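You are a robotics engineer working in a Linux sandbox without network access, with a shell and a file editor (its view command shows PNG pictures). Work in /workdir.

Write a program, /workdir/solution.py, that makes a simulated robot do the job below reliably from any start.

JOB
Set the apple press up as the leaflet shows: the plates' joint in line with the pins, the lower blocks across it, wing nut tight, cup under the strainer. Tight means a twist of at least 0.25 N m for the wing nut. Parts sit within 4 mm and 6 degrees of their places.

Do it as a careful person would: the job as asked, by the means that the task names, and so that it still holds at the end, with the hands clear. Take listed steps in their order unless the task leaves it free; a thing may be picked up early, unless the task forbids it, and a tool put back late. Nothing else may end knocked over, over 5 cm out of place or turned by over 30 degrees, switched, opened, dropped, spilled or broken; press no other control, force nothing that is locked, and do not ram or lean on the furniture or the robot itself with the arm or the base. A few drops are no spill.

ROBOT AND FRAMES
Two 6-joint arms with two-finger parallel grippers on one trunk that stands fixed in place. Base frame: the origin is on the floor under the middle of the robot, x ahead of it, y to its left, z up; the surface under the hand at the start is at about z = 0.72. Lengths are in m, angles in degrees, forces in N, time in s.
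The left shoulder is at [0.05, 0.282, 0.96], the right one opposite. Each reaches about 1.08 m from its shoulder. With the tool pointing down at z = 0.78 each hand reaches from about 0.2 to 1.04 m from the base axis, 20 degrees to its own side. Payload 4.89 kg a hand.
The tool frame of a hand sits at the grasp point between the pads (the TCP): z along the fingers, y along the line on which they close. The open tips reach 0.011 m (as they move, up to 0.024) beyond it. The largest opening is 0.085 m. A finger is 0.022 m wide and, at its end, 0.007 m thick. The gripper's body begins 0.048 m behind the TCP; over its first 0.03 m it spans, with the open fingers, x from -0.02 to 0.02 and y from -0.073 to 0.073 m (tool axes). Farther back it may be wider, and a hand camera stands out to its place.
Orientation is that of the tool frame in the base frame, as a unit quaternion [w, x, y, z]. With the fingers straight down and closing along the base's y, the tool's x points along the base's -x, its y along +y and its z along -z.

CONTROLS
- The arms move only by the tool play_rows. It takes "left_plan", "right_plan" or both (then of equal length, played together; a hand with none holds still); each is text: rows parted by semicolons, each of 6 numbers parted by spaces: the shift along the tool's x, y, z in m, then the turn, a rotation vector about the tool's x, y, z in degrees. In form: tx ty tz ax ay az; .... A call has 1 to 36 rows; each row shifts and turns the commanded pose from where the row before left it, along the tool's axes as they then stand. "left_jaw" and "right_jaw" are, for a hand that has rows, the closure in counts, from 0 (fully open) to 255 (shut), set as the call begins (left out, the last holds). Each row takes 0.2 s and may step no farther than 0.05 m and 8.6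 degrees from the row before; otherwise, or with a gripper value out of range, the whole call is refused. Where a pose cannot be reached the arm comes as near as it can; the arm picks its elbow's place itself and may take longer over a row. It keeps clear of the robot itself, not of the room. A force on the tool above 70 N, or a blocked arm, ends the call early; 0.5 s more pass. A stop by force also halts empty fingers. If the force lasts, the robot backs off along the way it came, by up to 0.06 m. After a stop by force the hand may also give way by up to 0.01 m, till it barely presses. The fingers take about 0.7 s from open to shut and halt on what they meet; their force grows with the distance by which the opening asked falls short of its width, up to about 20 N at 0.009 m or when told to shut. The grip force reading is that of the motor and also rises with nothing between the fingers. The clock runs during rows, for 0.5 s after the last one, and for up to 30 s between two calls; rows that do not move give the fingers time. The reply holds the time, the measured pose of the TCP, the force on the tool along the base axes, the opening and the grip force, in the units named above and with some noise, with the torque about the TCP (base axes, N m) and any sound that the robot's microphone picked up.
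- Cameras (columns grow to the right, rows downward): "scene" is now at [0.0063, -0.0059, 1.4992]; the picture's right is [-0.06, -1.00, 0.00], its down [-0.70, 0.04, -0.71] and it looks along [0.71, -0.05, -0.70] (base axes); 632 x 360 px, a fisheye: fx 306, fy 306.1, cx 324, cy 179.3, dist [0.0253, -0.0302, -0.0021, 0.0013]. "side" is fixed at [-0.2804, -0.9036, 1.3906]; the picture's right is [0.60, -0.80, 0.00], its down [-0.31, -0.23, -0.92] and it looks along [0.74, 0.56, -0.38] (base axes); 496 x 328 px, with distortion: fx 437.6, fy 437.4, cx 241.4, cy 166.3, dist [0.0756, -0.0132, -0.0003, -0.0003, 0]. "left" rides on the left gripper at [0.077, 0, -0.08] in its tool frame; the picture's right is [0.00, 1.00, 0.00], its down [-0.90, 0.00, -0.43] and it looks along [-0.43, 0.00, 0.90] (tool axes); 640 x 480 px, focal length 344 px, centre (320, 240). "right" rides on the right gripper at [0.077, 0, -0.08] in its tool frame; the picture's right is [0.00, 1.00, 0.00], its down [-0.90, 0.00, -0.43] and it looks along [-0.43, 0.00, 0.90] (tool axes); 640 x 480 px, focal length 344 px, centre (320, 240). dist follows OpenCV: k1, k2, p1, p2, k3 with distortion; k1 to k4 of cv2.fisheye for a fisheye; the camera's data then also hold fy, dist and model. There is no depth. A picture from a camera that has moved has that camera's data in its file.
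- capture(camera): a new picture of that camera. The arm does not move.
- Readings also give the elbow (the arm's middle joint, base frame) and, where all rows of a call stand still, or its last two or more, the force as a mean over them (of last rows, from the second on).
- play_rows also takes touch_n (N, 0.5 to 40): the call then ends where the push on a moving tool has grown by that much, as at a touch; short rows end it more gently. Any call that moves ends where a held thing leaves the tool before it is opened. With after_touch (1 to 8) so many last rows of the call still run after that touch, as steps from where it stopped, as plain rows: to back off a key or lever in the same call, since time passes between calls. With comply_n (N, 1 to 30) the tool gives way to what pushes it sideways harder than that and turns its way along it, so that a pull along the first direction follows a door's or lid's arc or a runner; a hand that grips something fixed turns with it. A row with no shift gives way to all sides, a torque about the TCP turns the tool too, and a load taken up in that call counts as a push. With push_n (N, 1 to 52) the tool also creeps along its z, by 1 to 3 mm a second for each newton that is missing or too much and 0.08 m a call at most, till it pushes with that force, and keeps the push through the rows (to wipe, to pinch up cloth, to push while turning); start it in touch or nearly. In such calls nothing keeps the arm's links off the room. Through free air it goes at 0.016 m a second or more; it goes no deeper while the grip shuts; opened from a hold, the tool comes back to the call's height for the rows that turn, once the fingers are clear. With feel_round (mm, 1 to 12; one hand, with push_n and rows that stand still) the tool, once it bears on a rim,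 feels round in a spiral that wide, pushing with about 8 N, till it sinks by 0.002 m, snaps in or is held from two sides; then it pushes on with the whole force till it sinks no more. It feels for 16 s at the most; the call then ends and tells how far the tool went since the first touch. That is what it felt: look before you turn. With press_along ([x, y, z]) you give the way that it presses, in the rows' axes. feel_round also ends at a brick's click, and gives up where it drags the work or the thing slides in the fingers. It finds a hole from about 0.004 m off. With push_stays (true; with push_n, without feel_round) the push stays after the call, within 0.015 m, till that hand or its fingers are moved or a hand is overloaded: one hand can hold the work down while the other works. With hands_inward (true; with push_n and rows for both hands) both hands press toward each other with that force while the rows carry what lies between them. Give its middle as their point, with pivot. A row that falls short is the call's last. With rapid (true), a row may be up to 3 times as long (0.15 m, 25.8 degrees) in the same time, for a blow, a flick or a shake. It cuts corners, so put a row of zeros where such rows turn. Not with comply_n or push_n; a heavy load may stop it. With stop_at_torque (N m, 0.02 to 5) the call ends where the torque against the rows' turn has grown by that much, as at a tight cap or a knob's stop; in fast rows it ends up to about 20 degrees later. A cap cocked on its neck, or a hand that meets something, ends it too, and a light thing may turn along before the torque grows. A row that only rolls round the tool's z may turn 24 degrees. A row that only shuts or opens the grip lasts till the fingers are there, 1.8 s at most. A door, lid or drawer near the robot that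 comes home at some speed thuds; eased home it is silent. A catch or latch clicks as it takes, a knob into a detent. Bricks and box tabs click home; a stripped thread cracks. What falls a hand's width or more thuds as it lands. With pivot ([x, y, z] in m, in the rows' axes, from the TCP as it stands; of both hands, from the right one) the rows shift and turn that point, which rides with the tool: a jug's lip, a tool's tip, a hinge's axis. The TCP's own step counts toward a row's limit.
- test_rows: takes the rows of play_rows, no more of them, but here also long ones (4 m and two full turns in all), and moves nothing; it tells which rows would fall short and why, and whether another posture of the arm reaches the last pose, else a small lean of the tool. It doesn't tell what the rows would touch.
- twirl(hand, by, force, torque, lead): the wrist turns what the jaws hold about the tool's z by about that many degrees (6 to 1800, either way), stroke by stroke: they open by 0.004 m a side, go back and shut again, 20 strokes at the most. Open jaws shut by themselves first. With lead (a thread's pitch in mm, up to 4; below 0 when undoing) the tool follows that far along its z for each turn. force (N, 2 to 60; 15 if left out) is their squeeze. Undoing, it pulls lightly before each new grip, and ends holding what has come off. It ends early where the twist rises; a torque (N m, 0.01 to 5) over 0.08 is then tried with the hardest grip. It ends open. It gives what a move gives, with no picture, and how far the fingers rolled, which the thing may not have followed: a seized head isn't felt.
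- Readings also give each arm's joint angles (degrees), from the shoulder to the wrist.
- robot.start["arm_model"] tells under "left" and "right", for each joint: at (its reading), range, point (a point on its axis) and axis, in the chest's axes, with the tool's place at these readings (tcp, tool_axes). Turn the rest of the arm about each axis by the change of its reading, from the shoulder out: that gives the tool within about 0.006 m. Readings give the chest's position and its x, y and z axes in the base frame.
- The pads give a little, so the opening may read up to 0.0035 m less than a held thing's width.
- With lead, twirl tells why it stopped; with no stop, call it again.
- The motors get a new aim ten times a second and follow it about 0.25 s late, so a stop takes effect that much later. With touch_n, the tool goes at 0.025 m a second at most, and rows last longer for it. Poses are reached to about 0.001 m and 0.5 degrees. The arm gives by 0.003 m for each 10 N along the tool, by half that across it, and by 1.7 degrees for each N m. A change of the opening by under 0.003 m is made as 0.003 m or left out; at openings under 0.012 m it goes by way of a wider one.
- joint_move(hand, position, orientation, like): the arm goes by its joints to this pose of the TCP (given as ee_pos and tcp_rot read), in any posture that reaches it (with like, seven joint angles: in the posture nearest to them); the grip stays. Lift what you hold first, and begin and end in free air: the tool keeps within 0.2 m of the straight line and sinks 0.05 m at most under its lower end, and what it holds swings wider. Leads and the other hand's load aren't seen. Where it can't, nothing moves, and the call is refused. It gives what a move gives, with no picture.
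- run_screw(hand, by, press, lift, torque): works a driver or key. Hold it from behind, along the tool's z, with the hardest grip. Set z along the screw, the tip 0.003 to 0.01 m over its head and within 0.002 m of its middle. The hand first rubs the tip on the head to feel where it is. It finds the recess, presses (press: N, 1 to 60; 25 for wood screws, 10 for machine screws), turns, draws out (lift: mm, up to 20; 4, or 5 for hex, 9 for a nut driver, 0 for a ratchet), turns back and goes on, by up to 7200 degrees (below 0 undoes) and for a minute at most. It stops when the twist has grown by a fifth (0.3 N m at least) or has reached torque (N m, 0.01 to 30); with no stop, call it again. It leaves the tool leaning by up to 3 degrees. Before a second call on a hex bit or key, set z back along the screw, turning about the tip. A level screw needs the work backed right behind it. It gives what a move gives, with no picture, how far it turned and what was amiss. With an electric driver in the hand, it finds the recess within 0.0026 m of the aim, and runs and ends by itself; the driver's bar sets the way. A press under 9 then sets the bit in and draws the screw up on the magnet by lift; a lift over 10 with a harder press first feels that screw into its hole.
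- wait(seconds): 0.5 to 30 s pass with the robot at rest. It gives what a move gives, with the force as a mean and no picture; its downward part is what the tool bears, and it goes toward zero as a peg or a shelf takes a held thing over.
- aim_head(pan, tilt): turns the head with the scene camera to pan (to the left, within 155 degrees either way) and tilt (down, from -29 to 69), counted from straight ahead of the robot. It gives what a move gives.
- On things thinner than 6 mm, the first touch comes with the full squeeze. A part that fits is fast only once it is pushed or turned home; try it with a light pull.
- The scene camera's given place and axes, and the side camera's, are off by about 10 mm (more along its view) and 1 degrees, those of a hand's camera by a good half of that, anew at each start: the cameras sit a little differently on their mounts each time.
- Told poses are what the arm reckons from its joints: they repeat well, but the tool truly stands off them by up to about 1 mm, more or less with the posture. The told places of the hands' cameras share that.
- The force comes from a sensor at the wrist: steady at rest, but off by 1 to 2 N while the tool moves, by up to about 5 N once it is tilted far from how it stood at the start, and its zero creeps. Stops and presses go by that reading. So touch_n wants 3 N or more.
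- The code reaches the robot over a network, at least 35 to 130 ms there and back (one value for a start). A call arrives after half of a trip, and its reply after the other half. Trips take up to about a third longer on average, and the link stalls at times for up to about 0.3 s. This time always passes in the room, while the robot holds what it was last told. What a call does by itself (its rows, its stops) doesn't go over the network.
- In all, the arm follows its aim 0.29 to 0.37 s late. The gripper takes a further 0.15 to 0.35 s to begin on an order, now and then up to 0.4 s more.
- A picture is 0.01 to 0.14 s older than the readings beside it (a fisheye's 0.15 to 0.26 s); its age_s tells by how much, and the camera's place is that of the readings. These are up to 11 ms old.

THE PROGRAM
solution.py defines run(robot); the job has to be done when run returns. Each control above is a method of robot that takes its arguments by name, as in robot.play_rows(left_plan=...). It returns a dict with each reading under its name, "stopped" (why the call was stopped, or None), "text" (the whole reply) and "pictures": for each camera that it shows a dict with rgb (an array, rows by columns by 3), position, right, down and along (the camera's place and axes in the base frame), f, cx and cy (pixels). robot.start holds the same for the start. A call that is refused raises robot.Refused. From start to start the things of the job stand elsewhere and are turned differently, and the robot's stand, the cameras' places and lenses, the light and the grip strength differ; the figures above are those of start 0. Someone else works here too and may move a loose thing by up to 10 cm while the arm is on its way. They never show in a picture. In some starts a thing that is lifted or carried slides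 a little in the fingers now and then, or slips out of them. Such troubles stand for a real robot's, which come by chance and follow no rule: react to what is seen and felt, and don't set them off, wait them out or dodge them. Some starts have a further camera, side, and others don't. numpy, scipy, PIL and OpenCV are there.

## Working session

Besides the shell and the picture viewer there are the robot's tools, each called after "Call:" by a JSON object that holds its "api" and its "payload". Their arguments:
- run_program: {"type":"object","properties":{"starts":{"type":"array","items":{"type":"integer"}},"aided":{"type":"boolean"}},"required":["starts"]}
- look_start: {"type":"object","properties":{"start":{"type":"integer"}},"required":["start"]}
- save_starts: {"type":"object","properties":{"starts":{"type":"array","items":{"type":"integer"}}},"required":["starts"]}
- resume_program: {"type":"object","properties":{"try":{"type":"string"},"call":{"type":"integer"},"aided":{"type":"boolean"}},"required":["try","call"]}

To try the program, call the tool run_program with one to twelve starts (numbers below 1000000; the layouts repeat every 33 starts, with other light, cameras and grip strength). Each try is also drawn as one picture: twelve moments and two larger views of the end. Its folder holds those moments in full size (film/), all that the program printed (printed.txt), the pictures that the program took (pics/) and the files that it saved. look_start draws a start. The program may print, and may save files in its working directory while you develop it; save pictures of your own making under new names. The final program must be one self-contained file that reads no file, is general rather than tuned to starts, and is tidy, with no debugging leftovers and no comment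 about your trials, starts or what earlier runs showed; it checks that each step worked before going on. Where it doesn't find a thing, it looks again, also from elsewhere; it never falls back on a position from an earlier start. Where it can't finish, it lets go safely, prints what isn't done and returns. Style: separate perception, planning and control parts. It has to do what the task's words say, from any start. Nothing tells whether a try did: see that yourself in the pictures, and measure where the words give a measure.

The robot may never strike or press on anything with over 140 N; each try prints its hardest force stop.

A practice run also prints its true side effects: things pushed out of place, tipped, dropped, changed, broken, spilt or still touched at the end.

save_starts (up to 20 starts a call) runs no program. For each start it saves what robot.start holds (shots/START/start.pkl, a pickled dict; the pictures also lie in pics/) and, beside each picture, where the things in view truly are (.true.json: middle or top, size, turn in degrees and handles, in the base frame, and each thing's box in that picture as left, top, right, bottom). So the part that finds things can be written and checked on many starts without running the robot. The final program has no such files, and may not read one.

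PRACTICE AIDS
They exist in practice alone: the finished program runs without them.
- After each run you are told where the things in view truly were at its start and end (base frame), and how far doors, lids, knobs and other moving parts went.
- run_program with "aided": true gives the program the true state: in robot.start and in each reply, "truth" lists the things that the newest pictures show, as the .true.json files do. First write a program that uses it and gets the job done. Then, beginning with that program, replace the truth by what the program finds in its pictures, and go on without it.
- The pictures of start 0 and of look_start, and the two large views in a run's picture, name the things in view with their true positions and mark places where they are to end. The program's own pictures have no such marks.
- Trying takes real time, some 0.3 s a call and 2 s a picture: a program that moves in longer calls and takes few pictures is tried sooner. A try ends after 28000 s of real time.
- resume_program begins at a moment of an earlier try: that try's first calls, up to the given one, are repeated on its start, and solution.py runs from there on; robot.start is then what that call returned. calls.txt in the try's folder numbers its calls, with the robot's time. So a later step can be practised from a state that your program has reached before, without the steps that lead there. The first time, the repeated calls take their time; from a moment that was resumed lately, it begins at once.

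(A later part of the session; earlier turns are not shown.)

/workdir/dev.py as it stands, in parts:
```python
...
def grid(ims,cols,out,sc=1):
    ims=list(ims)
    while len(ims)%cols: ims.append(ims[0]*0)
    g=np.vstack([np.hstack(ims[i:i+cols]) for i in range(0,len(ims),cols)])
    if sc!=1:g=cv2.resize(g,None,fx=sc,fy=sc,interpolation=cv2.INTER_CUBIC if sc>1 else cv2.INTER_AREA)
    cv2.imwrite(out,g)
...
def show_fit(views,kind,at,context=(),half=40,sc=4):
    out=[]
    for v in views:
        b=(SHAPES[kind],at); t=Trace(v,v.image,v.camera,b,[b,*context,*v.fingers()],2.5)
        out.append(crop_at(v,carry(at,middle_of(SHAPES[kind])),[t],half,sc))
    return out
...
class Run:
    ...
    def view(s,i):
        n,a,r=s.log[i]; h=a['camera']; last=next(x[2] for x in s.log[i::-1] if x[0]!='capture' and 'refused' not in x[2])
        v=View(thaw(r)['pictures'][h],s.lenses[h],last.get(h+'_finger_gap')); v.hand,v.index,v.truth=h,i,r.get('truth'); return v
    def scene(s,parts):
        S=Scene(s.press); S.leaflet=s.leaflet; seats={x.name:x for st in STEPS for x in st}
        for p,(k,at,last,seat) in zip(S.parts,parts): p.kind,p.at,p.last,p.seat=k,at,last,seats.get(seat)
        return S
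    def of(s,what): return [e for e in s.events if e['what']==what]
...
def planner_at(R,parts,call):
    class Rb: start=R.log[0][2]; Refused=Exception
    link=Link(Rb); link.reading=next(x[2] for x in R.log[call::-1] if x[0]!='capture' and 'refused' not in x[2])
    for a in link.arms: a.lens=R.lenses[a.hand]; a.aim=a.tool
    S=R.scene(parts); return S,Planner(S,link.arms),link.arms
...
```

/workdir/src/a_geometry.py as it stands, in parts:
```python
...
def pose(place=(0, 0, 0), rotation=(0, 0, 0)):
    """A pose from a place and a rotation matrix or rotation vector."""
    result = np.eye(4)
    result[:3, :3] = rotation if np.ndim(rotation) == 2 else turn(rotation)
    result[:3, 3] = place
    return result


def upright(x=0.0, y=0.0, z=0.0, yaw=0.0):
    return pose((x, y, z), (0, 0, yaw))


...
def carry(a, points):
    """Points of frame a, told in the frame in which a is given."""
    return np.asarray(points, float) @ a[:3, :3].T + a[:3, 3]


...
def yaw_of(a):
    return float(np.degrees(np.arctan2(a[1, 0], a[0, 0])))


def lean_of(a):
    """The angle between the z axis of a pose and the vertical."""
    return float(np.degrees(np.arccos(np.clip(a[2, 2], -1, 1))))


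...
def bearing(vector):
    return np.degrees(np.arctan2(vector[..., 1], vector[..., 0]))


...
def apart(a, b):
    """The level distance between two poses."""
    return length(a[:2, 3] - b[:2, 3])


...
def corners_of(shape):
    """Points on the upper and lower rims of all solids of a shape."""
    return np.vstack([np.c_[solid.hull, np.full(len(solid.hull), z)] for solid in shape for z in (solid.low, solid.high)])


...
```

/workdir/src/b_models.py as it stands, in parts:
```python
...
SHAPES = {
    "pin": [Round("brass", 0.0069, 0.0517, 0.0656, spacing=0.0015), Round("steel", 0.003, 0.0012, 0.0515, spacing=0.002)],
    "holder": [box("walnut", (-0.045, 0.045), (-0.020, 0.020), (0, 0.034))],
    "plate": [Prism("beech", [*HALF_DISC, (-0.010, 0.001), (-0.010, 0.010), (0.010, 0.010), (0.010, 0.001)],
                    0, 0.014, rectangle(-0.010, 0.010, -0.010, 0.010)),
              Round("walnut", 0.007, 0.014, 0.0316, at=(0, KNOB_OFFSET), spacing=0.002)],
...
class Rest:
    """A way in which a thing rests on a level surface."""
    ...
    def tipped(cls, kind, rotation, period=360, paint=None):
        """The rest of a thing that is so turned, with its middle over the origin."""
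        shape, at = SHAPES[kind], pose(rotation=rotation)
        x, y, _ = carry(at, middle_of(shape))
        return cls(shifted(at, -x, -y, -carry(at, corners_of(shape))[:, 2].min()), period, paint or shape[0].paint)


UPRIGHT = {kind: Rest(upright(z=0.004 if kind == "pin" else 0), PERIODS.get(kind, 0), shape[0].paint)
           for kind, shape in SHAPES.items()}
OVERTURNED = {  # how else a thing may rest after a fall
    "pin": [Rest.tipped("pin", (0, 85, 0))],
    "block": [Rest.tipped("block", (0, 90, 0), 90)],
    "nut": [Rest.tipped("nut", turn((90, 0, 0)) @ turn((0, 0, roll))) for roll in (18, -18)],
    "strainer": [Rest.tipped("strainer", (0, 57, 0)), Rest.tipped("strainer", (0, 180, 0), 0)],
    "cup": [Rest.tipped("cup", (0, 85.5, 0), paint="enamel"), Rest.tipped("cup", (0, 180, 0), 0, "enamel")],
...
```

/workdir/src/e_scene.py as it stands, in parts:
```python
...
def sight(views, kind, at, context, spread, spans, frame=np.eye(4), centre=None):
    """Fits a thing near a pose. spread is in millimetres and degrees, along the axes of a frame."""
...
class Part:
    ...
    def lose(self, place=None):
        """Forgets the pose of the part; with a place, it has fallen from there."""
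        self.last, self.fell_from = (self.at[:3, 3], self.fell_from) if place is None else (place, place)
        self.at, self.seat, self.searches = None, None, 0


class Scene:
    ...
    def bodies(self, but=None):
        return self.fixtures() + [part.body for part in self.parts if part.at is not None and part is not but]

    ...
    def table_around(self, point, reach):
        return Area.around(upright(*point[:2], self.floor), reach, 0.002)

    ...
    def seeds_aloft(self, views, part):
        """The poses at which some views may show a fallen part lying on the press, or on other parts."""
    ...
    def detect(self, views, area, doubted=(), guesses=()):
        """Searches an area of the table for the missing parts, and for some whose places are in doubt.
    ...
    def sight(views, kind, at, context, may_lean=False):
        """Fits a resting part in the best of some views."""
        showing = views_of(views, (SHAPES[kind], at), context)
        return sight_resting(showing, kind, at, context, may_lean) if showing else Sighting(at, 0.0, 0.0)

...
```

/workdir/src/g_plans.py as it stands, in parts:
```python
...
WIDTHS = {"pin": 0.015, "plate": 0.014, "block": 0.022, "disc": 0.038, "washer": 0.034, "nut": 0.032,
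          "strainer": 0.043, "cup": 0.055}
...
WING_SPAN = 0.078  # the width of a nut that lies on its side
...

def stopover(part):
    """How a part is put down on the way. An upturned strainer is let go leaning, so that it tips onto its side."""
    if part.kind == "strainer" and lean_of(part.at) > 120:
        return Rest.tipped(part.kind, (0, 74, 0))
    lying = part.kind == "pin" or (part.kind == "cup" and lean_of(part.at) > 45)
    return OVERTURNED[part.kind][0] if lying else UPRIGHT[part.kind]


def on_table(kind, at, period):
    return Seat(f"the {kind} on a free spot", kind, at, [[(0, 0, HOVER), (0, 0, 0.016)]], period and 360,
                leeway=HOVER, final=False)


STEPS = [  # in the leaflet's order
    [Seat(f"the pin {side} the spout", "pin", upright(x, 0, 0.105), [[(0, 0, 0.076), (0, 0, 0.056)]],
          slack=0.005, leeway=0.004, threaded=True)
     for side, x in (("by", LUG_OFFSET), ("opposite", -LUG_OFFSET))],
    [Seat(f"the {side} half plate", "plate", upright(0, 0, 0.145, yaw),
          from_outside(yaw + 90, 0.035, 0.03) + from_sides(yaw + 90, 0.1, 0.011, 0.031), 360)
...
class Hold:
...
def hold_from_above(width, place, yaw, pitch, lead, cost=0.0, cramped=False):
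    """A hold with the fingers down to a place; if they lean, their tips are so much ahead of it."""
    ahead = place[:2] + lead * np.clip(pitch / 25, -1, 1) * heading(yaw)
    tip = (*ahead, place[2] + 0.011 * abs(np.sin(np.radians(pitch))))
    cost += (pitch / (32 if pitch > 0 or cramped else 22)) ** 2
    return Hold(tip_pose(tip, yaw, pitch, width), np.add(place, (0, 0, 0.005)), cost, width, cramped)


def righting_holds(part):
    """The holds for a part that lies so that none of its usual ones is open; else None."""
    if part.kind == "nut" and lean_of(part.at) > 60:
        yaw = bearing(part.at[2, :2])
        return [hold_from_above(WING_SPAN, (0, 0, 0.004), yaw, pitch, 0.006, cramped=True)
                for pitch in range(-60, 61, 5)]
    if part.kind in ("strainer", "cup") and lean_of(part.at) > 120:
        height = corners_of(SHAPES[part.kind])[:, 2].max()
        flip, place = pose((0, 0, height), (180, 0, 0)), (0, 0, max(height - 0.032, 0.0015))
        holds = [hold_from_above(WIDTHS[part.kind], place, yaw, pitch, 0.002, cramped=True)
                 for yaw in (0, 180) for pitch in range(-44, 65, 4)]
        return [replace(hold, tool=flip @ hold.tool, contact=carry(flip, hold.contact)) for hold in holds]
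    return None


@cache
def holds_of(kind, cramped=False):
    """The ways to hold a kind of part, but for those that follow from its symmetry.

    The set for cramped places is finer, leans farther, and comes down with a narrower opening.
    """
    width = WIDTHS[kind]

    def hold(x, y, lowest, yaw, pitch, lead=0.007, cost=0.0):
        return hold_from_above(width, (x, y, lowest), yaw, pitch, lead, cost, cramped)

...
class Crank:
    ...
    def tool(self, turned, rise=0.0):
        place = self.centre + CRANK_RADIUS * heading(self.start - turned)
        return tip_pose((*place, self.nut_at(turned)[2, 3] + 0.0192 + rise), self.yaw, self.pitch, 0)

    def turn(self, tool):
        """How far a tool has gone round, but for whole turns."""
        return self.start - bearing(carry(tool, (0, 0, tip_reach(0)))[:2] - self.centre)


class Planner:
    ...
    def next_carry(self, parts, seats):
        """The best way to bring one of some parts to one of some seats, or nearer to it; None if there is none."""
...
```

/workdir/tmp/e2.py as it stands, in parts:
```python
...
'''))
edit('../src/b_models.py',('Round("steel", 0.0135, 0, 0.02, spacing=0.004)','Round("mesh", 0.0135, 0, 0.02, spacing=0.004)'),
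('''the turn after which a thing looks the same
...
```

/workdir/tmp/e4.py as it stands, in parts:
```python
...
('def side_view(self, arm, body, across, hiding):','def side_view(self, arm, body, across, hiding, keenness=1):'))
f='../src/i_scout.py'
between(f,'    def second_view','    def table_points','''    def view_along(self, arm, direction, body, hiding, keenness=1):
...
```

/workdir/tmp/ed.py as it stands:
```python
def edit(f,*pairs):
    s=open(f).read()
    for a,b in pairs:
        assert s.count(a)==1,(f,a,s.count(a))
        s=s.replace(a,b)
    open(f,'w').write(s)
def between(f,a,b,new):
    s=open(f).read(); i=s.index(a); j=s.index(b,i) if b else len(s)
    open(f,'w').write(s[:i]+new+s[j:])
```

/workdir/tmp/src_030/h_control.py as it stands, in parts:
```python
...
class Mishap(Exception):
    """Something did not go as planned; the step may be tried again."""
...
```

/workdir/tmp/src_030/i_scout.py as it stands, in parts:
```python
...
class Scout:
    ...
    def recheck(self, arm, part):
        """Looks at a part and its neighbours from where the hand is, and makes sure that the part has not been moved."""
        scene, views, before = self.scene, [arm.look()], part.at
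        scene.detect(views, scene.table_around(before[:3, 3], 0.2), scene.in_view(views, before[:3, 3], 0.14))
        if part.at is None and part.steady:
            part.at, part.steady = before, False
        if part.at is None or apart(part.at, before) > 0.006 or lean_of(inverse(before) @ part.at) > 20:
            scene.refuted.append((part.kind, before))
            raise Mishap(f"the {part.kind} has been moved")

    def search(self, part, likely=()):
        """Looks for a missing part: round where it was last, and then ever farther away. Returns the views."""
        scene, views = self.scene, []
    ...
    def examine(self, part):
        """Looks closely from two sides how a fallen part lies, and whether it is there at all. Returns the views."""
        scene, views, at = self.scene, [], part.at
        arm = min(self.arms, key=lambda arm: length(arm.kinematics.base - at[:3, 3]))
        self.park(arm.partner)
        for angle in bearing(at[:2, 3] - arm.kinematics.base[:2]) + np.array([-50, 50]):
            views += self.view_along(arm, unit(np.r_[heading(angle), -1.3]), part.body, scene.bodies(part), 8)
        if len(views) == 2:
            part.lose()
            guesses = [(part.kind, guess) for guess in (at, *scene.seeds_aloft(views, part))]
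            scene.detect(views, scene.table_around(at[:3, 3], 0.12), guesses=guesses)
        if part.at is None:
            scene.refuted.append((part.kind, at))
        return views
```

```bash
cd /workdir; cat src/g_plans.py | tail -n +331; cat dev.py
```

```text
                paths = np.concatenate([paths, (last @ pose((0, 0, -RETREAT)))[:, None]], axis=1)
                extra = 0.2 * (len(way) - 2)
            costs.append(self.costs(arm, paths, cloud, obstacles) + extra)
        costs = np.array(costs)
        return [(costs[best, k], *options[best]) for k, best in enumerate(costs.argmin(0))]

    def direct(self, parts, seats, holds):
        """The carries that take one of some parts of a kind straight to one of some seats, the best first."""
        tools, found = tools_of(holds), []
        for arm in self.arms:
            obstacles = self.obstacles(arm, parts[0] if len(parts) == 1 else None)
            places = [self.place_options(arm, seat, holds, obstacles) for seat in seats]
            for part in parts:
                sources = variants(part.at, PERIODS.get(part.kind, 0))
                picks = self.pick_costs(arm, sources, holds, self.obstacles(arm, part))
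                picks += 0.1 * np.linalg.norm((sources[:, None] @ tools)[..., :3, :3] - arm.aim[:3, :3], axis=(2, 3))
                for seat, options in zip(seats, places):
                    for k, (cost, goal, way) in enumerate(options):
                        cost += picks[:, k].min() + 0.3 * apart(arm.aim, part.at)
                        if np.isfinite(cost):
                            found.append(Carry(arm, part, holds[k], sources[picks[:, k].argmin()], seat, goal, way, cost))
        return sorted(found, key=lambda option: option.cost)

    def passable(self, option):
        """Whether there is a path to the part, and with it to the start of its way."""
        arm, part, hold = option.arm, option.part, option.hold
        grasp = option.source @ hold.tool
        entry = stations(option.seat, self.scene.press, option.goal, option.way)[0] @ hold.tool
        return (self.travel(arm, shifted(grasp, z=LIFT), entry, hold.width, part, inverse(hold.tool)) is not None
                and self.travel(arm, arm.aim, shifted(grasp, z=HOVER), hold.gap) is not None)

    def free_spots(self, near, but=None):
        """Places on the table with room all round, in the press's frame; those that suit some points best first."""
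        press = self.scene.press
        spots = lattice(np.arange(-0.44, 0.5, 0.03), np.arange(-0.27, 0.2, 0.03), [0.008])
        points = carry(press, spots)
        room = np.min([distance_to(body, points) for body in self.scene.bodies(but)], axis=0)
        room = np.minimum(room, np.linalg.norm(spots[:, :2], axis=1) - 0.12)
        costs = sum(np.abs(np.linalg.norm(points[:, :2] - base[:2], axis=1) - 0.66) for base in near)
        costs = costs + 0.3 * np.linalg.norm(spots[:, :2], axis=1) + 3 * np.maximum(0.11 - room, 0)
        chosen = []
        for k in np.argsort(costs):
            if room[k] > 0.075 and all(length(spots[k] - other) > 0.07 for other in chosen):
                chosen.append(spots[k])
        return [upright(x, y) for x, y, _ in chosen[:5]]

    def staged(self, part, seats, holds):
        """The carries that take a part to a free spot from which it can go on to a seat, the best first."""
        kind, press, found = part.kind, self.scene.press, []
        usual, rest, period = holds_of(kind), stopover(part).at, stopover(part).period
        sources = variants(part.at, PERIODS.get(kind, 0))
        picks = {arm: self.pick_costs(arm, sources, holds, self.obstacles(arm, part)) for arm in self.arms}
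        places = {arm: np.min([[cost for cost, _, _ in self.place_options(arm, seat, usual, self.obstacles(arm, part))]
                               for seat in seats], axis=0) for arm in self.arms}
        for first, second in itertools.product(self.arms, repeat=2):
            if np.isinf(picks[first].min()) or np.isinf(places[second].min()):
                continue
            for spot in self.free_spots([first.kinematics.base, second.kinematics.base], part):
                goals = variants(press @ spot, 0) @ rest
                there = self.pick_costs(first, goals, holds, None) + picks[first].min(0) - [hold.cost for hold in holds]
                onward = (self.pick_costs(second, goals, usual, None) + places[second]).min(1)
                onward = np.tile(onward.reshape(-1, period // 15 or 1).min(0), 360 // (period or 15))
                total = there + onward[:, None] + 0.5 * length(spot[:2, 3])
                for turned, k in zip(*np.unravel_index(np.argsort(total, axis=None)[:6], total.shape)):
                    seat = on_table(kind, inverse(press) @ goals[turned], period)
                    cost, goal, way = self.place_options(first, seat, [holds[k]], self.obstacles(first, part))[0]
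                    source = sources[picks[first][:, k].argmin()]
                    if np.isfinite(total[turned, k] + cost):
                        found.append(Carry(first, part, holds[k], source, seat, goal, way, total[turned, k] + cost + 2.0))
        return sorted(found, key=lambda option: option.cost)

    def landings(self, arm, kind):
        """Seats on free spots of the table, for a part that has to be put down."""
        return [on_table(kind, spot @ upright(yaw=yaw) @ rest.at, rest.period)
                for spot in self.free_spots([arm.kinematics.base])[:3]
                for rest in (UPRIGHT[kind], *OVERTURNED.get(kind, [])[:kind == "pin"])
                for yaw in range(0, 360 if rest.period else 1, 30)]

    def best_carry(self, parts, seats, holds):
        best = next(filter(self.passable, self.direct(parts, seats, holds)[:25]), None)
        if best is None or (best.cost > 4.0 and parts[0].kind != "pin"):
            options = [option for part in parts for option in self.staged(part, seats, holds)
                       if best is None or option.cost < best.cost]
            return next(filter(self.passable, sorted(options, key=lambda option: option.cost)[:25]), best)
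        return best

    def next_carry(self, parts, seats):
        """The best way to bring one of some parts to one of some seats, or nearer to it; None if there is none."""
        if holds := righting_holds(parts[0]):
            return next(filter(self.passable, self.staged(parts[0], seats, holds)[:25]), None)
        best = self.best_carry(parts, seats, holds_of(parts[0].kind))
        for part in parts:
            if best is None and (holds := self.cramped_holds(part)):
                best = self.best_carry([part], seats, holds)
        return best

    def strokes(self, arm, part, way):
        """The ways in which shut fingers can drag a part by a level vector: their costs, and where they set down."""
        spots = carry(part.at, middle_of(SHAPES[part.kind])) + np.outer((0, 0.013, 0.033), unit(way))
        spots[:, 2] = top_of([part.body], spots)[0]
        out = bearing(spots[0] - arm.kinematics.base)
        tools = [tip_pose(spot + (*(0.01 * np.cos(np.radians(pitch)) * heading(out + yaw) * np.sign(pitch)),
                                  0.003 + 0.011 * np.sin(np.radians(abs(pitch)))), out + yaw, pitch, 0)
                 for spot in spots[np.isfinite(spots[:, 2])]
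                 for yaw, pitch in lattice(range(-180, 180, 15), (-50, -35, 0, 20, 35, 50))]
        offsets = [(0, 0, HOVER), (0, 0, 0.03), (0, 0, 0), way / 2, way, way + (0, 0, 0.03), way + (0, 0, HOVER)]
        paths = np.array([[shifted(tool, *offset) for offset in offsets] for tool in tools]).reshape(-1, len(offsets), 4, 4)
        tips = lattice((-0.011, 0.011), np.linspace(-0.007, 0.007, 7), [tip_reach(0)], [0.002])
        cloud = np.vstack([gripper_cloud(0), tips])
        costs = self.costs(arm, paths, cloud, self.obstacles(arm, part)) if tools else []
        return [(cost + 3 * (1 + tool[2, 2]), tool) for cost, tool in zip(costs, tools) if np.isfinite(cost)]

    def drag(self, part):
        """How to drag a part to where a hand can take it: an arm, where it sets down, and a level vector; or None."""
        holds = righting_holds(part) or holds_of(part.kind, cramped=part.kind == "pin")
        cloud = load_cloud(SHAPES[part.kind], np.eye(4))
        obstacles, found = {arm: self.obstacles(arm, part) for arm in self.arms}, []
        for distance, angle in lattice((0.04, 0.08), range(0, 360, 20)):
            way = np.array([*(distance * heading(angle)), 0])
            places = np.array([shifted(part.at, *(share * way + (0, 0, 0.003))) for share in np.linspace(0.2, 1.2, 6)])
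            free = obstacles[self.arms[0]].clearance(spread_out(places, cloud)).min() > 0
            if free and self.scene.inland(places[-1]) > 0.1:
                sources = variants(shifted(part.at, *way), PERIODS.get(part.kind, 0))
                pick = min(self.pick_costs(arm, sources, holds, obstacles[arm]).min() for arm in self.arms)
                found += [(cost + pick, arm, tool, way) for arm in self.arms if np.isfinite(pick)
                          for cost, tool in self.strokes(arm, part, way)]
        found.sort(key=lambda option: option[0])
        return next(((arm, tool, way) for _, arm, tool, way in found[:30]
                     if self.travel(arm, arm.aim, shifted(tool, z=HOVER), 0) is not None), None)

    def reroute(self, plan, seats):
        """Suits a carry to how its part now lies in the hand. It stays as it is while that works, else it gets the
        best way to one of some seats. Returns whether there is any."""
        same = replace(plan.seat, at=inverse(self.scene.press) @ plan.goal, ways=[plan.way], period=360)
        holds, obstacles = [replace(plan.hold, tool=inverse(plan.held))], self.obstacles(plan.arm)
        if plan.seat in seats and np.isfinite(self.place_options(plan.arm, same, holds, obstacles)[0][0]):
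            return True
        options = [(*self.place_options(plan.arm, seat, holds, obstacles)[0], seat) for seat in seats]
        cost, *best = min(options, key=lambda option: option[0], default=(np.inf,))
        if np.isfinite(cost):
            plan.goal, plan.way, plan.seat = best
        return bool(np.isfinite(cost))

    def side_view(self, arm, body, across, hiding, keenness=1):
        """A path to where a hand's camera shows a body well, and much along a direction; None if there is none."""
        middle, points = carry(body[1], middle_of(body[0])), carry(body[1], outline_of(body[0]))
        options = lattice(range(0, 360, 15), (0, 15, 30, 45), (0.19, 0.25, 0.32, 0.4))
        cameras = np.array([pose(middle, (tool_pose(middle, yaw, pitch) @ CAMERA_IN_TOOL)[:3, :3]) @ pose((0, 0, -away))
                            for yaw, pitch, away in options])
        tools = cameras @ inverse(CAMERA_IN_TOOL)
        costs = self.costs(arm, tools[:, None], gripper_cloud(WIDEST) + (0, 0, 0, 0.015), self.obstacles(arm))
        gains = np.abs(cameras[:, :3, 2] @ across) ** keenness * 0.4 / (0.2 + options[:, 2]) - 0.1 * costs
        for k in np.flatnonzero(gains > 0):
            rays = points - cameras[k, :3, 3]
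            gains[k] *= np.mean(cast(cameras[k, :3, 3], unit(rays), hiding)[0] > np.linalg.norm(rays, axis=1) - 0.004) + 0.1
        paths = (self.travel(arm, arm.aim, tools[k], WIDEST) for k in np.argsort(-gains)[:12] if gains[k] > 0.1)
        return next(filter(None, paths), None)

    def crank(self, arm, nut):
        """The best way for an arm to crank the nut; None if it has none."""
        centre, out = self.scene.press[:2, 3], bearing(self.scene.press[:2, 3] - arm.kinematics.base[:2])
        options = lattice(out + np.array([-30, 0, 30]), (0, 10, 18, 26))
        tips = [(*(centre + CRANK_RADIUS * heading(a)), self.scene.floor + z)
                for a in range(0, 360, 60) for z in (NUT_HOME + 0.018, THREAD_START + 0.042)]
        tools = np.array([[tip_pose(tip, yaw, pitch, 0) for tip in tips] for yaw, pitch in options])
        costs = self.costs(arm, tools, gripper_cloud(0), self.obstacles(arm, nut)) + (options[:, 1] / 25) ** 2
        best = Crank(arm, nut.at, self.scene.floor + NUT_HOME, *options[costs.argmin()])
        return best if np.isfinite(costs.min()) else None


class Lookout:
    """Chooses the poses from which an arm's camera looks over the table."""

    def __init__(self, arm, planner):
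        base, press = arm.kinematics.base, planner.scene.press
        places = carry(press, lattice(np.arange(-0.5, 0.6, 0.07), np.arange(-0.42, 0.3, 0.07), (0.32, 0.39)))
        places = places[np.abs(np.linalg.norm(places[:, :2] - base[:2], axis=1) - 0.66) < 0.3]
        tools = np.array([tool_pose(place, bearing(place - base) + yaw, pitch)
                          for place in places for yaw in (-90, -45, 0, 45, 90) for pitch in (-20, 0, 18)])
        costs = Planner.costs(arm, tools[:, None])
        tools = tools[costs < 1.5]
        clouds = np.concatenate([spread_out(tools, gripper_cloud(WIDEST)[::7]), arm.kinematics.solve(tools)[2]], axis=1)
        self.tools = tools[Obstacles(press, [TRUNK, planner.partner_body(arm)]).clearance(clouds) >= Obstacles.FAR]
        self.cameras = self.tools @ CAMERA_IN_TOOL
        self.used = []

    def quality(self, cameras, points, hiding=None):
        """How well each camera shows each point, from 0 to 1."""
        offsets = points - cameras[:, None, :3, 3]
        x, y, z = np.einsum("nji,npj->inp", cameras[:, :3, :3], offsets)
        framed = (np.abs(x) < 0.82 * z) & (np.abs(y) < 0.6 * z) & ((y < 0.12 * z) | (np.abs(x) < 0.24 * z))
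        reach = np.linalg.norm(offsets, axis=2)
        quality = framed * np.clip((-offsets[..., 2] / reach - 0.5) / 0.28, 0, 1) * np.clip((0.85 - reach) / 0.3, 0, 1)
        for row, camera, rays, ends in zip(quality, cameras, offsets, reach) if hiding else []:
            row *= cast(camera[:3, 3], unit(rays), hiding)[0] > ends
        return quality

    def best(self, points, wanted, hiding):
        """The gain, the tool pose and the qualities of the view that adds most to what is wanted of some points."""
        novelty = np.ones(len(self.tools))
        for tool in self.used:
            difference = (np.linalg.norm((self.cameras - tool @ CAMERA_IN_TOOL)[:, :3, 3], axis=1) / 0.22
                          + np.linalg.norm((self.tools - tool)[:, :3, :3], axis=(1, 2)) / 5)
            novelty = np.minimum(novelty, np.clip(difference, 0, 1))
        some = np.flatnonzero(wanted > 0.05)
        some = some[::len(some) // 150 + 1]

        def gains(indices, hiding):
            quality = self.quality(self.cameras[indices], points[some], hiding)
            return np.minimum(quality, wanted[some]).sum(1) * novelty[indices] / max(len(some), 1)

        indices = np.argsort(-gains(np.arange(len(self.tools)), None))[:400:2]
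        exact = gains(indices, hiding)
        best = indices[exact.argmax()]
        return exact.max(), self.tools[best], self.quality(self.cameras[best:best + 1], points, hiding)[0]


import numpy; numpy.set_printoptions(suppress=True,linewidth=200)
import glob,pickle,sys,json,time
exec(''.join(open(f).read() for f in sorted(glob.glob('/workdir/src/*.py'))))
def loadv(run,n,hand,mount=np.eye(4),white=None,gap=.0852):
    d=pickle.load(open(f'/workdir/runs/{run}/{n}.pkl','rb'))
    return View(d['pic'],Lens(mount,white),d.get('gap',gap))
def overlay(view,traces,sc=2,crop=None,g=.7):
    im=(255*(view.rgb/255.)**g).astype(np.uint8)[:,:,::-1]
    im=cv2.resize(im,None,fx=sc,fy=sc,interpolation=cv2.INTER_CUBIC)
    P=[]
    for t in traces:
        if t.view is not view or not len(t.points): continue
        _,w=t.matches(np.zeros(len(t.points)),1.2)
        for p,ww,o in zip(t.pixels,w,t.outline):
            q=((p+.5)*sc-.5).round().astype(int); P.append(q)
            cv2.circle(im,tuple(map(int,q)),1,(0,255,0) if ww>.4 else ((255,0,255) if o else (255,255,0)),-1)
    if crop is not None and (P or len(crop)==4):
        c=(np.min(P,0)+np.max(P,0))//2 if len(crop)==2 else np.array(crop[2:])*sc
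        x=int(np.clip(c[0]-crop[0]//2,0,im.shape[1]-crop[0])); y=int(np.clip(c[1]-crop[1]//2,0,im.shape[0]-crop[1]))
        im=im[y:y+crop[1],x:x+crop[0]]
    return im[::-1,::-1]
def grid(ims,cols,out,sc=1):
    ims=list(ims)
    while len(ims)%cols: ims.append(ims[0]*0)
    g=np.vstack([np.hstack(ims[i:i+cols]) for i in range(0,len(ims),cols)])
    if sc!=1:g=cv2.resize(g,None,fx=sc,fy=sc,interpolation=cv2.INTER_CUBIC if sc>1 else cv2.INTER_AREA)
    cv2.imwrite(out,g)
def edge_report(views,stage,x,context=(),span=5,bi=None):
    """per-edge offsets (mm) that would suit the pictures: (level, z)"""
    rows={}
    for v in views:
        cam,bodies=stage(x,v); im=v.image
        others=[b for b in v.fingers() if not any(b[0] is s for s,_ in bodies)]
        for k,b in enumerate(bodies):
            if bi is not None and k not in bi: continue
            t=Trace(v,im,cam,b,[*bodies,*context,*others],span)
            if not len(t.points): continue
            M=inverse(cam)@b[1]
            for (si,ej) in set(map(tuple,t.source)):
                m=(t.source==(si,ej)).all(1); sol=b[0][si]; P=t.points
                if isinstance(sol,Round):
                    d1=np.c_[unit(P[:,:2]-sol.at),np.zeros(len(P))]; d2=np.tile([0,0,1.],(len(P),1)); 
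                    lab=f'r={length(P[m][0,:2]-sol.at)*1e3:.1f} z={P[m][0,2]*1e3:.1f}' if ej<len(sol.rims) else 'flank'
                    key=(si,lab)
                else:
                    e=sol.rims[ej]; tg=e[1][0]
                    d1=np.tile([tg[1],-tg[0],0] if abs(tg[2])<.5 else [1,0,0.],(len(P),1)); d2=np.tile([0,0,1.] if abs(tg[2])<.5 else [0,1.,0],(len(P),1))
                    key=(si,f'{(e[0].mean(0)*1e3).round(1)}'+(' vert' if abs(tg[2])>.5 else ''))
                J=np.array([((v.pixels(carry(M,P+1e-3*d))-t.pixels)*t.normals).sum(1) for d in (d1,d2)]).T
                rows.setdefault(key,[]).append((J[m],t.steps[m],t.strengths[m]))
    for key in sorted(rows):
        J,S,W=(np.vstack(c) for c in zip(*rows[key])); d=np.zeros(2)
        if len(J)<12: continue
        for w in np.geomspace(span/2,.7,12):
            L=W*np.exp(-.5*((S-(J@d)[:,None])/w)**2); b=L.argmax(1); i=np.arange(len(J)); wt=L[i,b]
            H=(J.T*wt)@J+np.eye(2)*.5; d=np.linalg.solve(H,(J.T*wt)@S[i,b])
        print(int(key[0]),key[1],'n',len(J),'d',d.round(2),'sd',np.sqrt(np.diag(np.linalg.inv(H))).round(2),'sup',wt.mean().round(2))
KIND={'basket pin':'pin','half plate':'plate','oak block':'block','iron pressure disc':'disc','brass washer':'washer','little strainer':'strainer','green enamel cup':'cup','wing nut':'nut','pin holder':'holder','leaflet':'leaflet'}
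def true_pose(t):
    k=KIND[t['name']]; T=upright(*t['centre'][:2],t['foot_top_z'][0],t['yaw'])
    return k,(T@upright(0,-.0325) if k=='plate' else T)
def truth_of(s):
    T={}
    for f in glob.glob(f'/workdir/shots/{s}/pics/*.true.json'):
        for t in json.load(open(f))['things']: T[(t['name'],tuple(t['centre']))]=t
    return [true_pose(t) for t in T.values()]
def startv(s,h):
    d=pickle.load(open(f'/workdir/shots/{s}/start.pkl','rb')); return View(d['pictures'][h],Lens(),d.get(h+'_finger_gap'))
class Diverged(BaseException): pass
def load_log(run):
    d=sorted(glob.glob(f'/workdir/runs/{run}*'))[0]
    return pickle.load(open(d+'/log.pkl','rb'))
def thaw(r):
    r=dict(r); r['pictures']={c:{**p,'rgb':cv2.imdecode(p['rgb'],1)} for c,p in r['pictures'].items()}; return r
class Replay:
    class Refused(Exception): pass
    def __init__(s,run,until=None):
        s.log=load_log(run); s.i=0; s.start=thaw(s.log[0][2]); s.until=until or len(s.log)
    def __getattr__(s,name):
        def call(**a):
            s.i+=1
            if s.i>=s.until: raise Diverged('end')
            n,args,r=s.log[s.i]
            if n!=name: raise Diverged(f'{s.i}: {name} instead of {n}')
            if 'refused' in r: raise s.Refused(r['refused'])
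            return thaw(r)
        return call
def log_views(log,lenses=None):
    """(index, view, truth) of all hand pictures"""
    lenses=lenses or {h:Lens() for h in ('left','right','scene')}; last=log[0][2]; out=[]
    for i,(n,a,r) in enumerate(log):
        if n=='capture':
            h=a['camera']; v=View(thaw(r)['pictures'][h],lenses[h],last.get(h+'_finger_gap')); v.hand=h; v.index=i; v.truth=r.get('truth'); out.append(v)
        elif 'refused' not in r: last=r
    return out,lenses
class Fake:
    """a robot without a world, to try plans"""
    class Refused(Exception): pass
    def __init__(s,st):
        s.start=pickle.load(open(f'/workdir/shots/{st}/start.pkl','rb')); s.r=dict(s.start); s.rows=0; s.calls=0
    def play_rows(s,**a):
        s.r=dict(s.r); s.calls+=1
        for h in ('left','right'):
            if h+'_plan' in a:
                T=pose(s.r[h+'_ee_pos'],Rotation.from_quat(np.roll(s.r[h+'_tcp_rot'],-1)).as_matrix())
                for row in a[h+'_plan'].split(';'):
                    v=np.array(row.split(),float); assert length(v[:3])<=.05 and length(v[3:])<=8.6; T=T@pose(v[:3],v[3:]); s.rows+=1
                s.r[h+'_ee_pos']=T[:3,3]; s.r[h+'_tcp_rot']=np.roll(Rotation.from_matrix(T[:3,:3]).as_quat(),1)
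                if h+'_jaw' in a: s.r[h+'_finger_gap']=.085-a[h+'_jaw']*.000333
        return s.r
    def wait(s,**a): return s.r
    def capture(s,camera): return s.start
def true_parts(views):
    """latest truth of each thing over views"""
    T={}
    for v in views:
        for t in v.truth or []:
            if t['name'] in KIND: T[(t['name'],tuple(np.round(t['centre'],3)))]=t
    return [true_pose(t) for t in T.values()]
def err_of(kind,at,truth):
    c=[T for k,T in truth if k==kind]
    if not c: return None
    T=min(c,key=lambda T:length(T[:3,3]-at[:3,3]))
    return np.r_[(at[:3,3]-T[:3,3])*1e3,wrapped(yaw_of(at)-yaw_of(T),PERIODS[kind]) if kind in PERIODS else 0]
def stock_offline(run,until=None):
    """redo take_stock's perception on the logged views"""
    L=load_log(run)[:until]; V,lenses=log_views(L); 
    _,press=find_press([View(thaw(L[0][2])['pictures']['scene'],lenses['scene'])]); sc=Scene(press)
    hands=list(dict.fromkeys(v.hand for v in V if v.hand!='scene')); views=[]
    for i,h in enumerate(hands):
        own=[v for v in V if v.hand==h]
        class A: lens=lenses[h]; hand=h
        class S: scene=sc
        p=Scout.calibrate(S,A,own)
        if i: lenses[h].drift=sc.press@inverse(p); print('drift',((p[:3,3]-sc.press[:3,3])*1e3).round(2),round(yaw_of(lenses[h].drift),2))
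        else: sc.press=p
        views+=own
    return sc,views,[v for v in V if v.hand=='scene'],true_parts(V)
def crop_at(view,point,traces=(),half=40,sc=4):
    p=view.pixels(carry(inverse(view.camera),point))
    return overlay(view,traces,sc,(2*half*sc,2*half*sc,int(p[0]),int(p[1])))
def show_fit(views,kind,at,context=(),half=40,sc=4):
    out=[]
    for v in views:
        b=(SHAPES[kind],at); t=Trace(v,v.image,v.camera,b,[b,*context,*v.fingers()],2.5)
        out.append(crop_at(v,carry(at,middle_of(SHAPES[kind])),[t],half,sc))
    return out
def calibrated_views(run):
    L=load_log(run)
    import io,contextlib
    n=int([l for l in open(sorted(glob.glob(f'/workdir/runs/{run}*'))[0]+'/printed.txt') if l.split()[1:2] in(['left'],['right'])][1].split()[0][1:-1])+1
    with contextlib.redirect_stdout(io.StringIO()): sc,views,ov,truth=stock_offline(run,n)
    V,_=log_views(L,{**{v.hand:v.lens for v in views},'scene':ov[0].lens})
    return sc,{v.index:v for v in V},L
class Run:
    def __init__(s,run):
        s.dir=sorted(glob.glob(f'/workdir/runs/{run}*'))[0]; s.name=s.dir.split('/')[-1]; s.log=pickle.load(open(s.dir+'/log.pkl','rb'))
        d=pickle.load(open(s.dir+'/events.pkl','rb')); s.events,s.press,s.leaflet=d['events'],d['press'],d['leaflet']
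        s.lenses={h:Lens(*v) for h,v in d['lenses'].items()}; s.lenses['scene']=Lens()
    def view(s,i):
        n,a,r=s.log[i]; h=a['camera']; last=next(x[2] for x in s.log[i::-1] if x[0]!='capture' and 'refused' not in x[2])
        v=View(thaw(r)['pictures'][h],s.lenses[h],last.get(h+'_finger_gap')); v.hand,v.index,v.truth=h,i,r.get('truth'); return v
    def scene(s,parts):
        S=Scene(s.press); S.leaflet=s.leaflet; seats={x.name:x for st in STEPS for x in st}
        for p,(k,at,last,seat) in zip(S.parts,parts): p.kind,p.at,p.last,p.seat=k,at,last,seats.get(seat)
        return S
    def of(s,what): return [e for e in s.events if e['what']==what]
NAME={v:k for k,v in KIND.items()}
def true_near(view,kind,point):
    c=[t for t in view.truth or [] if t['name']==NAME[kind]]
    return min(c,key=lambda t:length(np.array(t['centre'])-point)) if c else None
def planner_at(R,parts,call):
    class Rb: start=R.log[0][2]; Refused=Exception
    link=Link(Rb); link.reading=next(x[2] for x in R.log[call::-1] if x[0]!='capture' and 'refused' not in x[2])
    for a in link.arms: a.lens=R.lenses[a.hand]; a.aim=a.tool
    S=R.scene(parts); return S,Planner(S,link.arms),link.arms
def load_items(name='items'):
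    items=pickle.load(open(f'/workdir/tmp/{name}.pkl','rb')); seats={x.name:x for st in STEPS for x in st}
    for it in items:
        v=it['view']=View(it['pic'],Lens(*it['lens']),it['gap']); v.truth,v.hand=it['truth'],it['hand']
        S=it['scene']=Scene(it['press']); S.leaflet=it['leaflet']
        for p,(k,at,last,seat) in zip(S.parts,it['parts']): p.at,p.last,p.seat=at,last,seats.get(seat)
    return items
```

```bash
cd /workdir; cp -r src tmp/src_031; cat tmp/ed.py; cd tmp; cat > e1.py <<'EOF'
from ed import *
edit('b_models.py',
('''    "nut": [Rest.tipped("nut", turn((90, 0, 0)) @ turn((0, 0, roll))) for roll in (18, -18)],
''','''    "nut": [*(Rest.tipped("nut", turn((90, 0, 0)) @ turn((0, 0, roll))) for roll in (18, -18)),
            Rest.tipped("nut", (157, 0, 0)), Rest.tipped("nut", (180, 0, 0), 180)],
'''))
edit('i_scout.py',
('''            guesses = [(part.kind, guess) for guess in (at, *scene.seeds_aloft(views, part))]
''','''            guesses = [(part.kind, guess) for guess in (at, *scene.seeds_aloft(views, part)) if apart(guess, at) < 0.1]
'''),
('''            scene.refuted.append((part.kind, before))
            raise Mishap(f"the {part.kind} has been moved")
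''','''            scene.refuted.append((part.kind, before))
            if part.fallen and part.at is not None:
                part.lose()
            raise Mishap(f"the {part.kind} has been moved")
'''))
EOF
python e1.py; cd ..; cat > tmp/nutu.py <<'EOF'
import sys; sys.path.insert(0,'/workdir')
from dev import *
R=Run('031_start53'); ims=[]
for e in R.of('examine')[:4]:
    d=[x for x in R.of('detect') if e['call']<=x['call']<=e['end']][-1]
    S=R.scene(d['parts']); views=[R.view(i) for i in d['views']]
    for p,f in zip(S.parts,d['fell']): p.fell_from=f
    part=next(p for p in S.parts if p.kind=='nut'); at=e['found']
    t=time.time()
    guesses=[('nut',g) for g in (at,*S.seeds_aloft(views,part)) if apart(g,at)<.1]
    S.detect(views,S.table_around(at[:3,3],.12),guesses=guesses)
    if part.at is None: print('none'); continue
    seen=S.sight(views,'nut',part.at,S.bodies(part),True)
    print(d['views'],round(time.time()-t,1),(part.at[:3,3]*1e3).round(1),round(lean_of(part.at),1),round(yaw_of(part.at),1),seen.support,seen.colour,round(lean_of(seen.at),1))
    ims+=show_fit(views,'nut',part.at,S.bodies(part),half=80,sc=2)
grid(ims,4,'/workdir/tmp/o.png')
EOF
python tmp/nutu.py
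```

```text
def edit(f,*pairs):
    s=open(f).read()
    for a,b in pairs:
        assert s.count(a)==1,(f,a,s.count(a))
        s=s.replace(a,b)
    open(f,'w').write(s)
def between(f,a,b,new):
    s=open(f).read(); i=s.index(a); j=s.index(b,i) if b else len(s)
    open(f,'w').write(s[:i]+new+s[j:])
[341, 344] 18.2 [709.4 -53.6 727.2] 27.2 128.1 0.5892284900824292 0.8526831865310669 27.2
[366, 369] 17.5 [710.  -53.7 727.3] 28.1 127.7 0.5387448660004462 0.8318846225738525 28.1
[401, 404] 17.2 [709.6 -53.7 727.2] 26.9 128.1 0.594046416057795 0.8517375588417053 26.9
[436, 439] 17.3 [709.4 -53.8 727.5] 26.8 128.0 0.5811083808818612 0.8547243475914001 26.8Traceback (most recent call last):
  File "/workdir/tmp/e1.py", line 2, in <module>
    edit('b_models.py',
    ~~~~^^^^^^^^^^^^^^^
    ('''    "nut": [Rest.tipped("nut", turn((90, 0, 0)) @ turn((0, 0, roll))) for roll in (18, -18)],
    ^^^^^^^^^^^^^^^^^^^^^^^^^^^^^^^^^^^^^^^^^^^^^^^^^^^^^^^^^^^^^^^^^^^^^^^^^^^^^^^^^^^^^^^^^^^^^^^^^
    ''','''    "nut": [*(Rest.tipped("nut", turn((90, 0, 0)) @ turn((0, 0, roll))) for roll in (18, -18)),
    ^^^^^^^^^^^^^^^^^^^^^^^^^^^^^^^^^^^^^^^^^^^^^^^^^^^^^^^^^^^^^^^^^^^^^^^^^^^^^^^^^^^^^^^^^^^^^^^^^^^^^^
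                Rest.tipped("nut", (157, 0, 0)), Rest.tipped("nut", (180, 0, 0), 180)],
                ^^^^^^^^^^^^^^^^^^^^^^^^^^^^^^^^^^^^^^^^^^^^^^^^^^^^^^^^^^^^^^^^^^^^^^^
    '''))
    ^^^^^
  File "/workdir/tmp/ed.py", line 2, in edit
    s=open(f).read()
      ~~~~^^^
FileNotFoundError: [Errno 2] No such file or directory: 'b_models.py'
```

View /workdir/tmp/o.png

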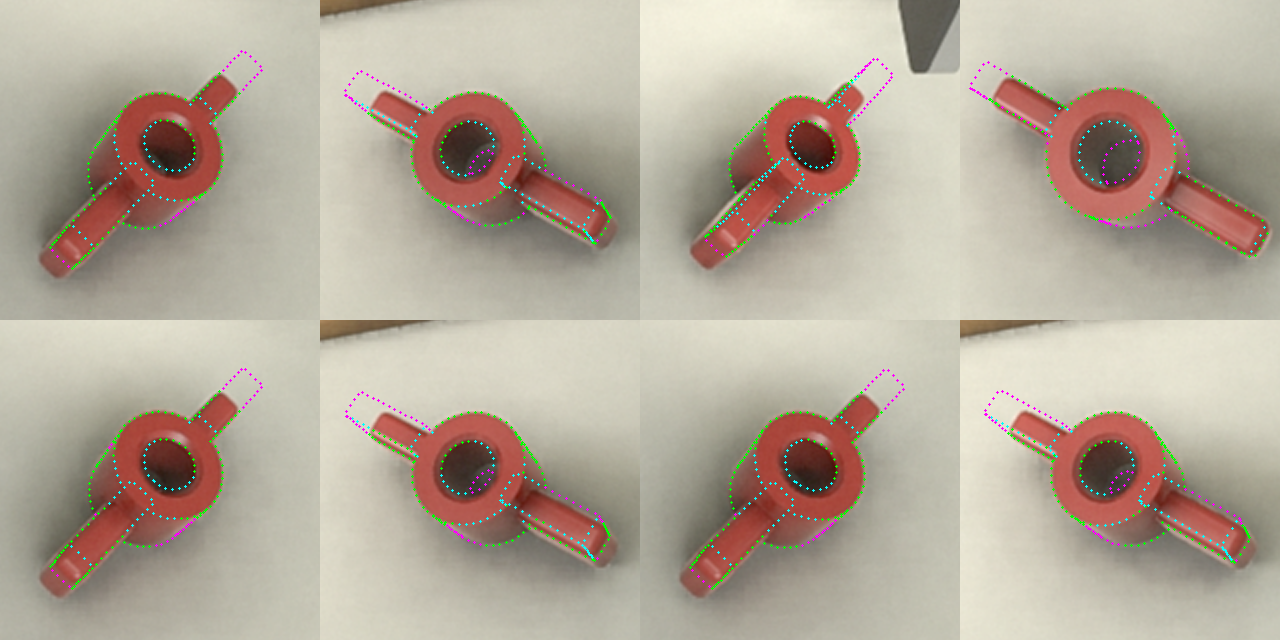

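```bash
cd /workdir/tmp; sed -i 's#^def edit(f,\*pairs):#import os\ndef _p(f): return f if os.path.exists(f) else "/workdir/src/"+f\ndef edit(f,*pairs):\n    f=_p(f)#; s#^def between(f,a,b,new):#def between(f,a,b,new):\n    f=_p(f)#' ed.py; python e1.py; cd ..; python tmp/nutu.py
```

```text
[341, 344] 24.3 [701.  -60.5 748.5] 150.8 128.7 0.7154871276694409 0.8735250234603882 150.8
[366, 369] 22.4 [701.2 -60.5 748.6] 152.6 128.9 0.6632938247238538 0.8891777396202087 152.6
[401, 404] 22.8 [701.2 -60.5 748.5] 150.5 128.7 0.7170664229952316 0.8812784552574158 150.5
[436, 439] 22.6 [701.  -60.5 748.9] 151.1 128.6 0.7045149114148351 0.8877845406532288 151.1
```

View /workdir/tmp/o.png

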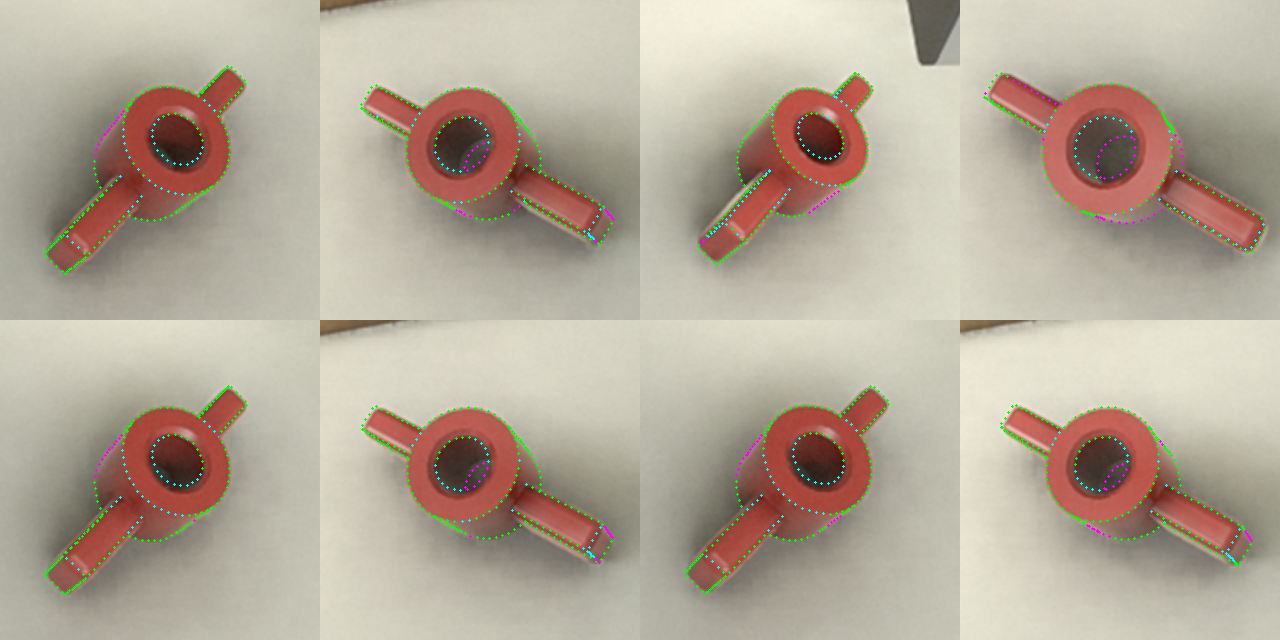

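```bash
cd /workdir/tmp; cat > e2.py <<'EOF'
from ed import *
edit('b_models.py',('Rest.tipped("nut", (157, 0, 0))','Rest.tipped("nut", (152, 0, 0))'))
between('g_plans.py','def righting_holds(part):','@cache\ndef holds_of','''def righting_holds(part):
    """The holds for a part that lies so that none of its usual ones is open; else None."""
    kind = part.kind
    if kind in ("nut", "strainer", "cup") and lean_of(part.at) > 120:
        height = corners_of(SHAPES[kind])[:, 2].max()
        width, across, low = (WING_SPAN, 90, 0.004) if kind == "nut" else (WIDTHS[kind], 0, max(height - 0.032, 0.0015))
        holds = [hold_from_above(width, (0, 0, low), across + yaw, pitch, 0.002, cramped=True)
                 for yaw in (0, 180) for pitch in range(-44, 65, 4)]
        flip = pose((0, 0, height), (180, 0, 0))
        return [replace(hold, tool=flip @ hold.tool, contact=carry(flip, hold.contact)) for hold in holds]
    if kind == "nut" and lean_of(part.at) > 60:
        return [hold_from_above(WING_SPAN, (0, 0, 0.004), bearing(part.at[2, :2]), pitch, 0.006, cramped=True)
                for pitch in range(-60, 61, 5)]
    return None


''')
between('g_plans.py','def stopover(part):','def on_table','''def stopover(part):
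    """How a part is put down on the way. One that is upside down is let go so that it tips onto its side."""
    if part.kind in ("nut", "strainer") and lean_of(part.at) > 120:
        return Rest.tipped(part.kind, (90, 0, 0) if part.kind == "nut" else (0, 74, 0))
    lying = part.kind == "pin" or (part.kind == "cup" and lean_of(part.at) > 45)
    return OVERTURNED[part.kind][0] if lying else UPRIGHT[part.kind]


''')
EOF
python e2.py; cd ..; cat > tmp/nutp.py <<'EOF'
import sys; sys.path.insert(0,'/workdir')
from dev import *
R=Run('031_start53'); e=R.of('examine')[0]
S,P,arms=planner_at(R,e['parts'],e['end']); part=next(p for p in S.parts if p.kind=='nut'); part.fell_from=S.press[:3,3]
for x,y in ((.705,-.057),(.6,.0),(.95,.4)):
  for yaw in (128,38,-52,-142):
    for rest in OVERTURNED['nut'][2:]:
        part.at=upright(x,y,S.floor,yaw)@rest.at; t=time.time()
        c=P.next_carry([part],STEPS[6])
        if c is None: print(x,y,yaw,None); continue
        print(x,y,yaw,round(lean_of(part.at)),c.arm.hand,round(c.cost,2),'pick lean',round(180-lean_of(c.source@c.hold.tool)),'place lean',round(180-lean_of(c.goal@c.hold.tool)),(c.hold.tool[:3,3]*1e3).round(1),round(time.time()-t,1))
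EOF
python tmp/nutp.py
```

```text
0.705 -0.057 128 None
0.705 -0.057 128 None
0.705 -0.057 38 None
0.705 -0.057 38 None
0.705 -0.057 -52 None
0.705 -0.057 -52 None
0.705 -0.057 -142 None
0.705 -0.057 -142 None
0.6 0.0 128 None
0.6 0.0 128 None
0.6 0.0 38 None
0.6 0.0 38 None
0.6 0.0 -52 None
0.6 0.0 -52 None
0.6 0.0 -142 None
0.6 0.0 -142 None
0.95 0.4 128 None
0.95 0.4 128 None
0.95 0.4 38 None
0.95 0.4 38 None
0.95 0.4 -52 None
0.95 0.4 -52 None
0.95 0.4 -142 None
0.95 0.4 -142 None
```

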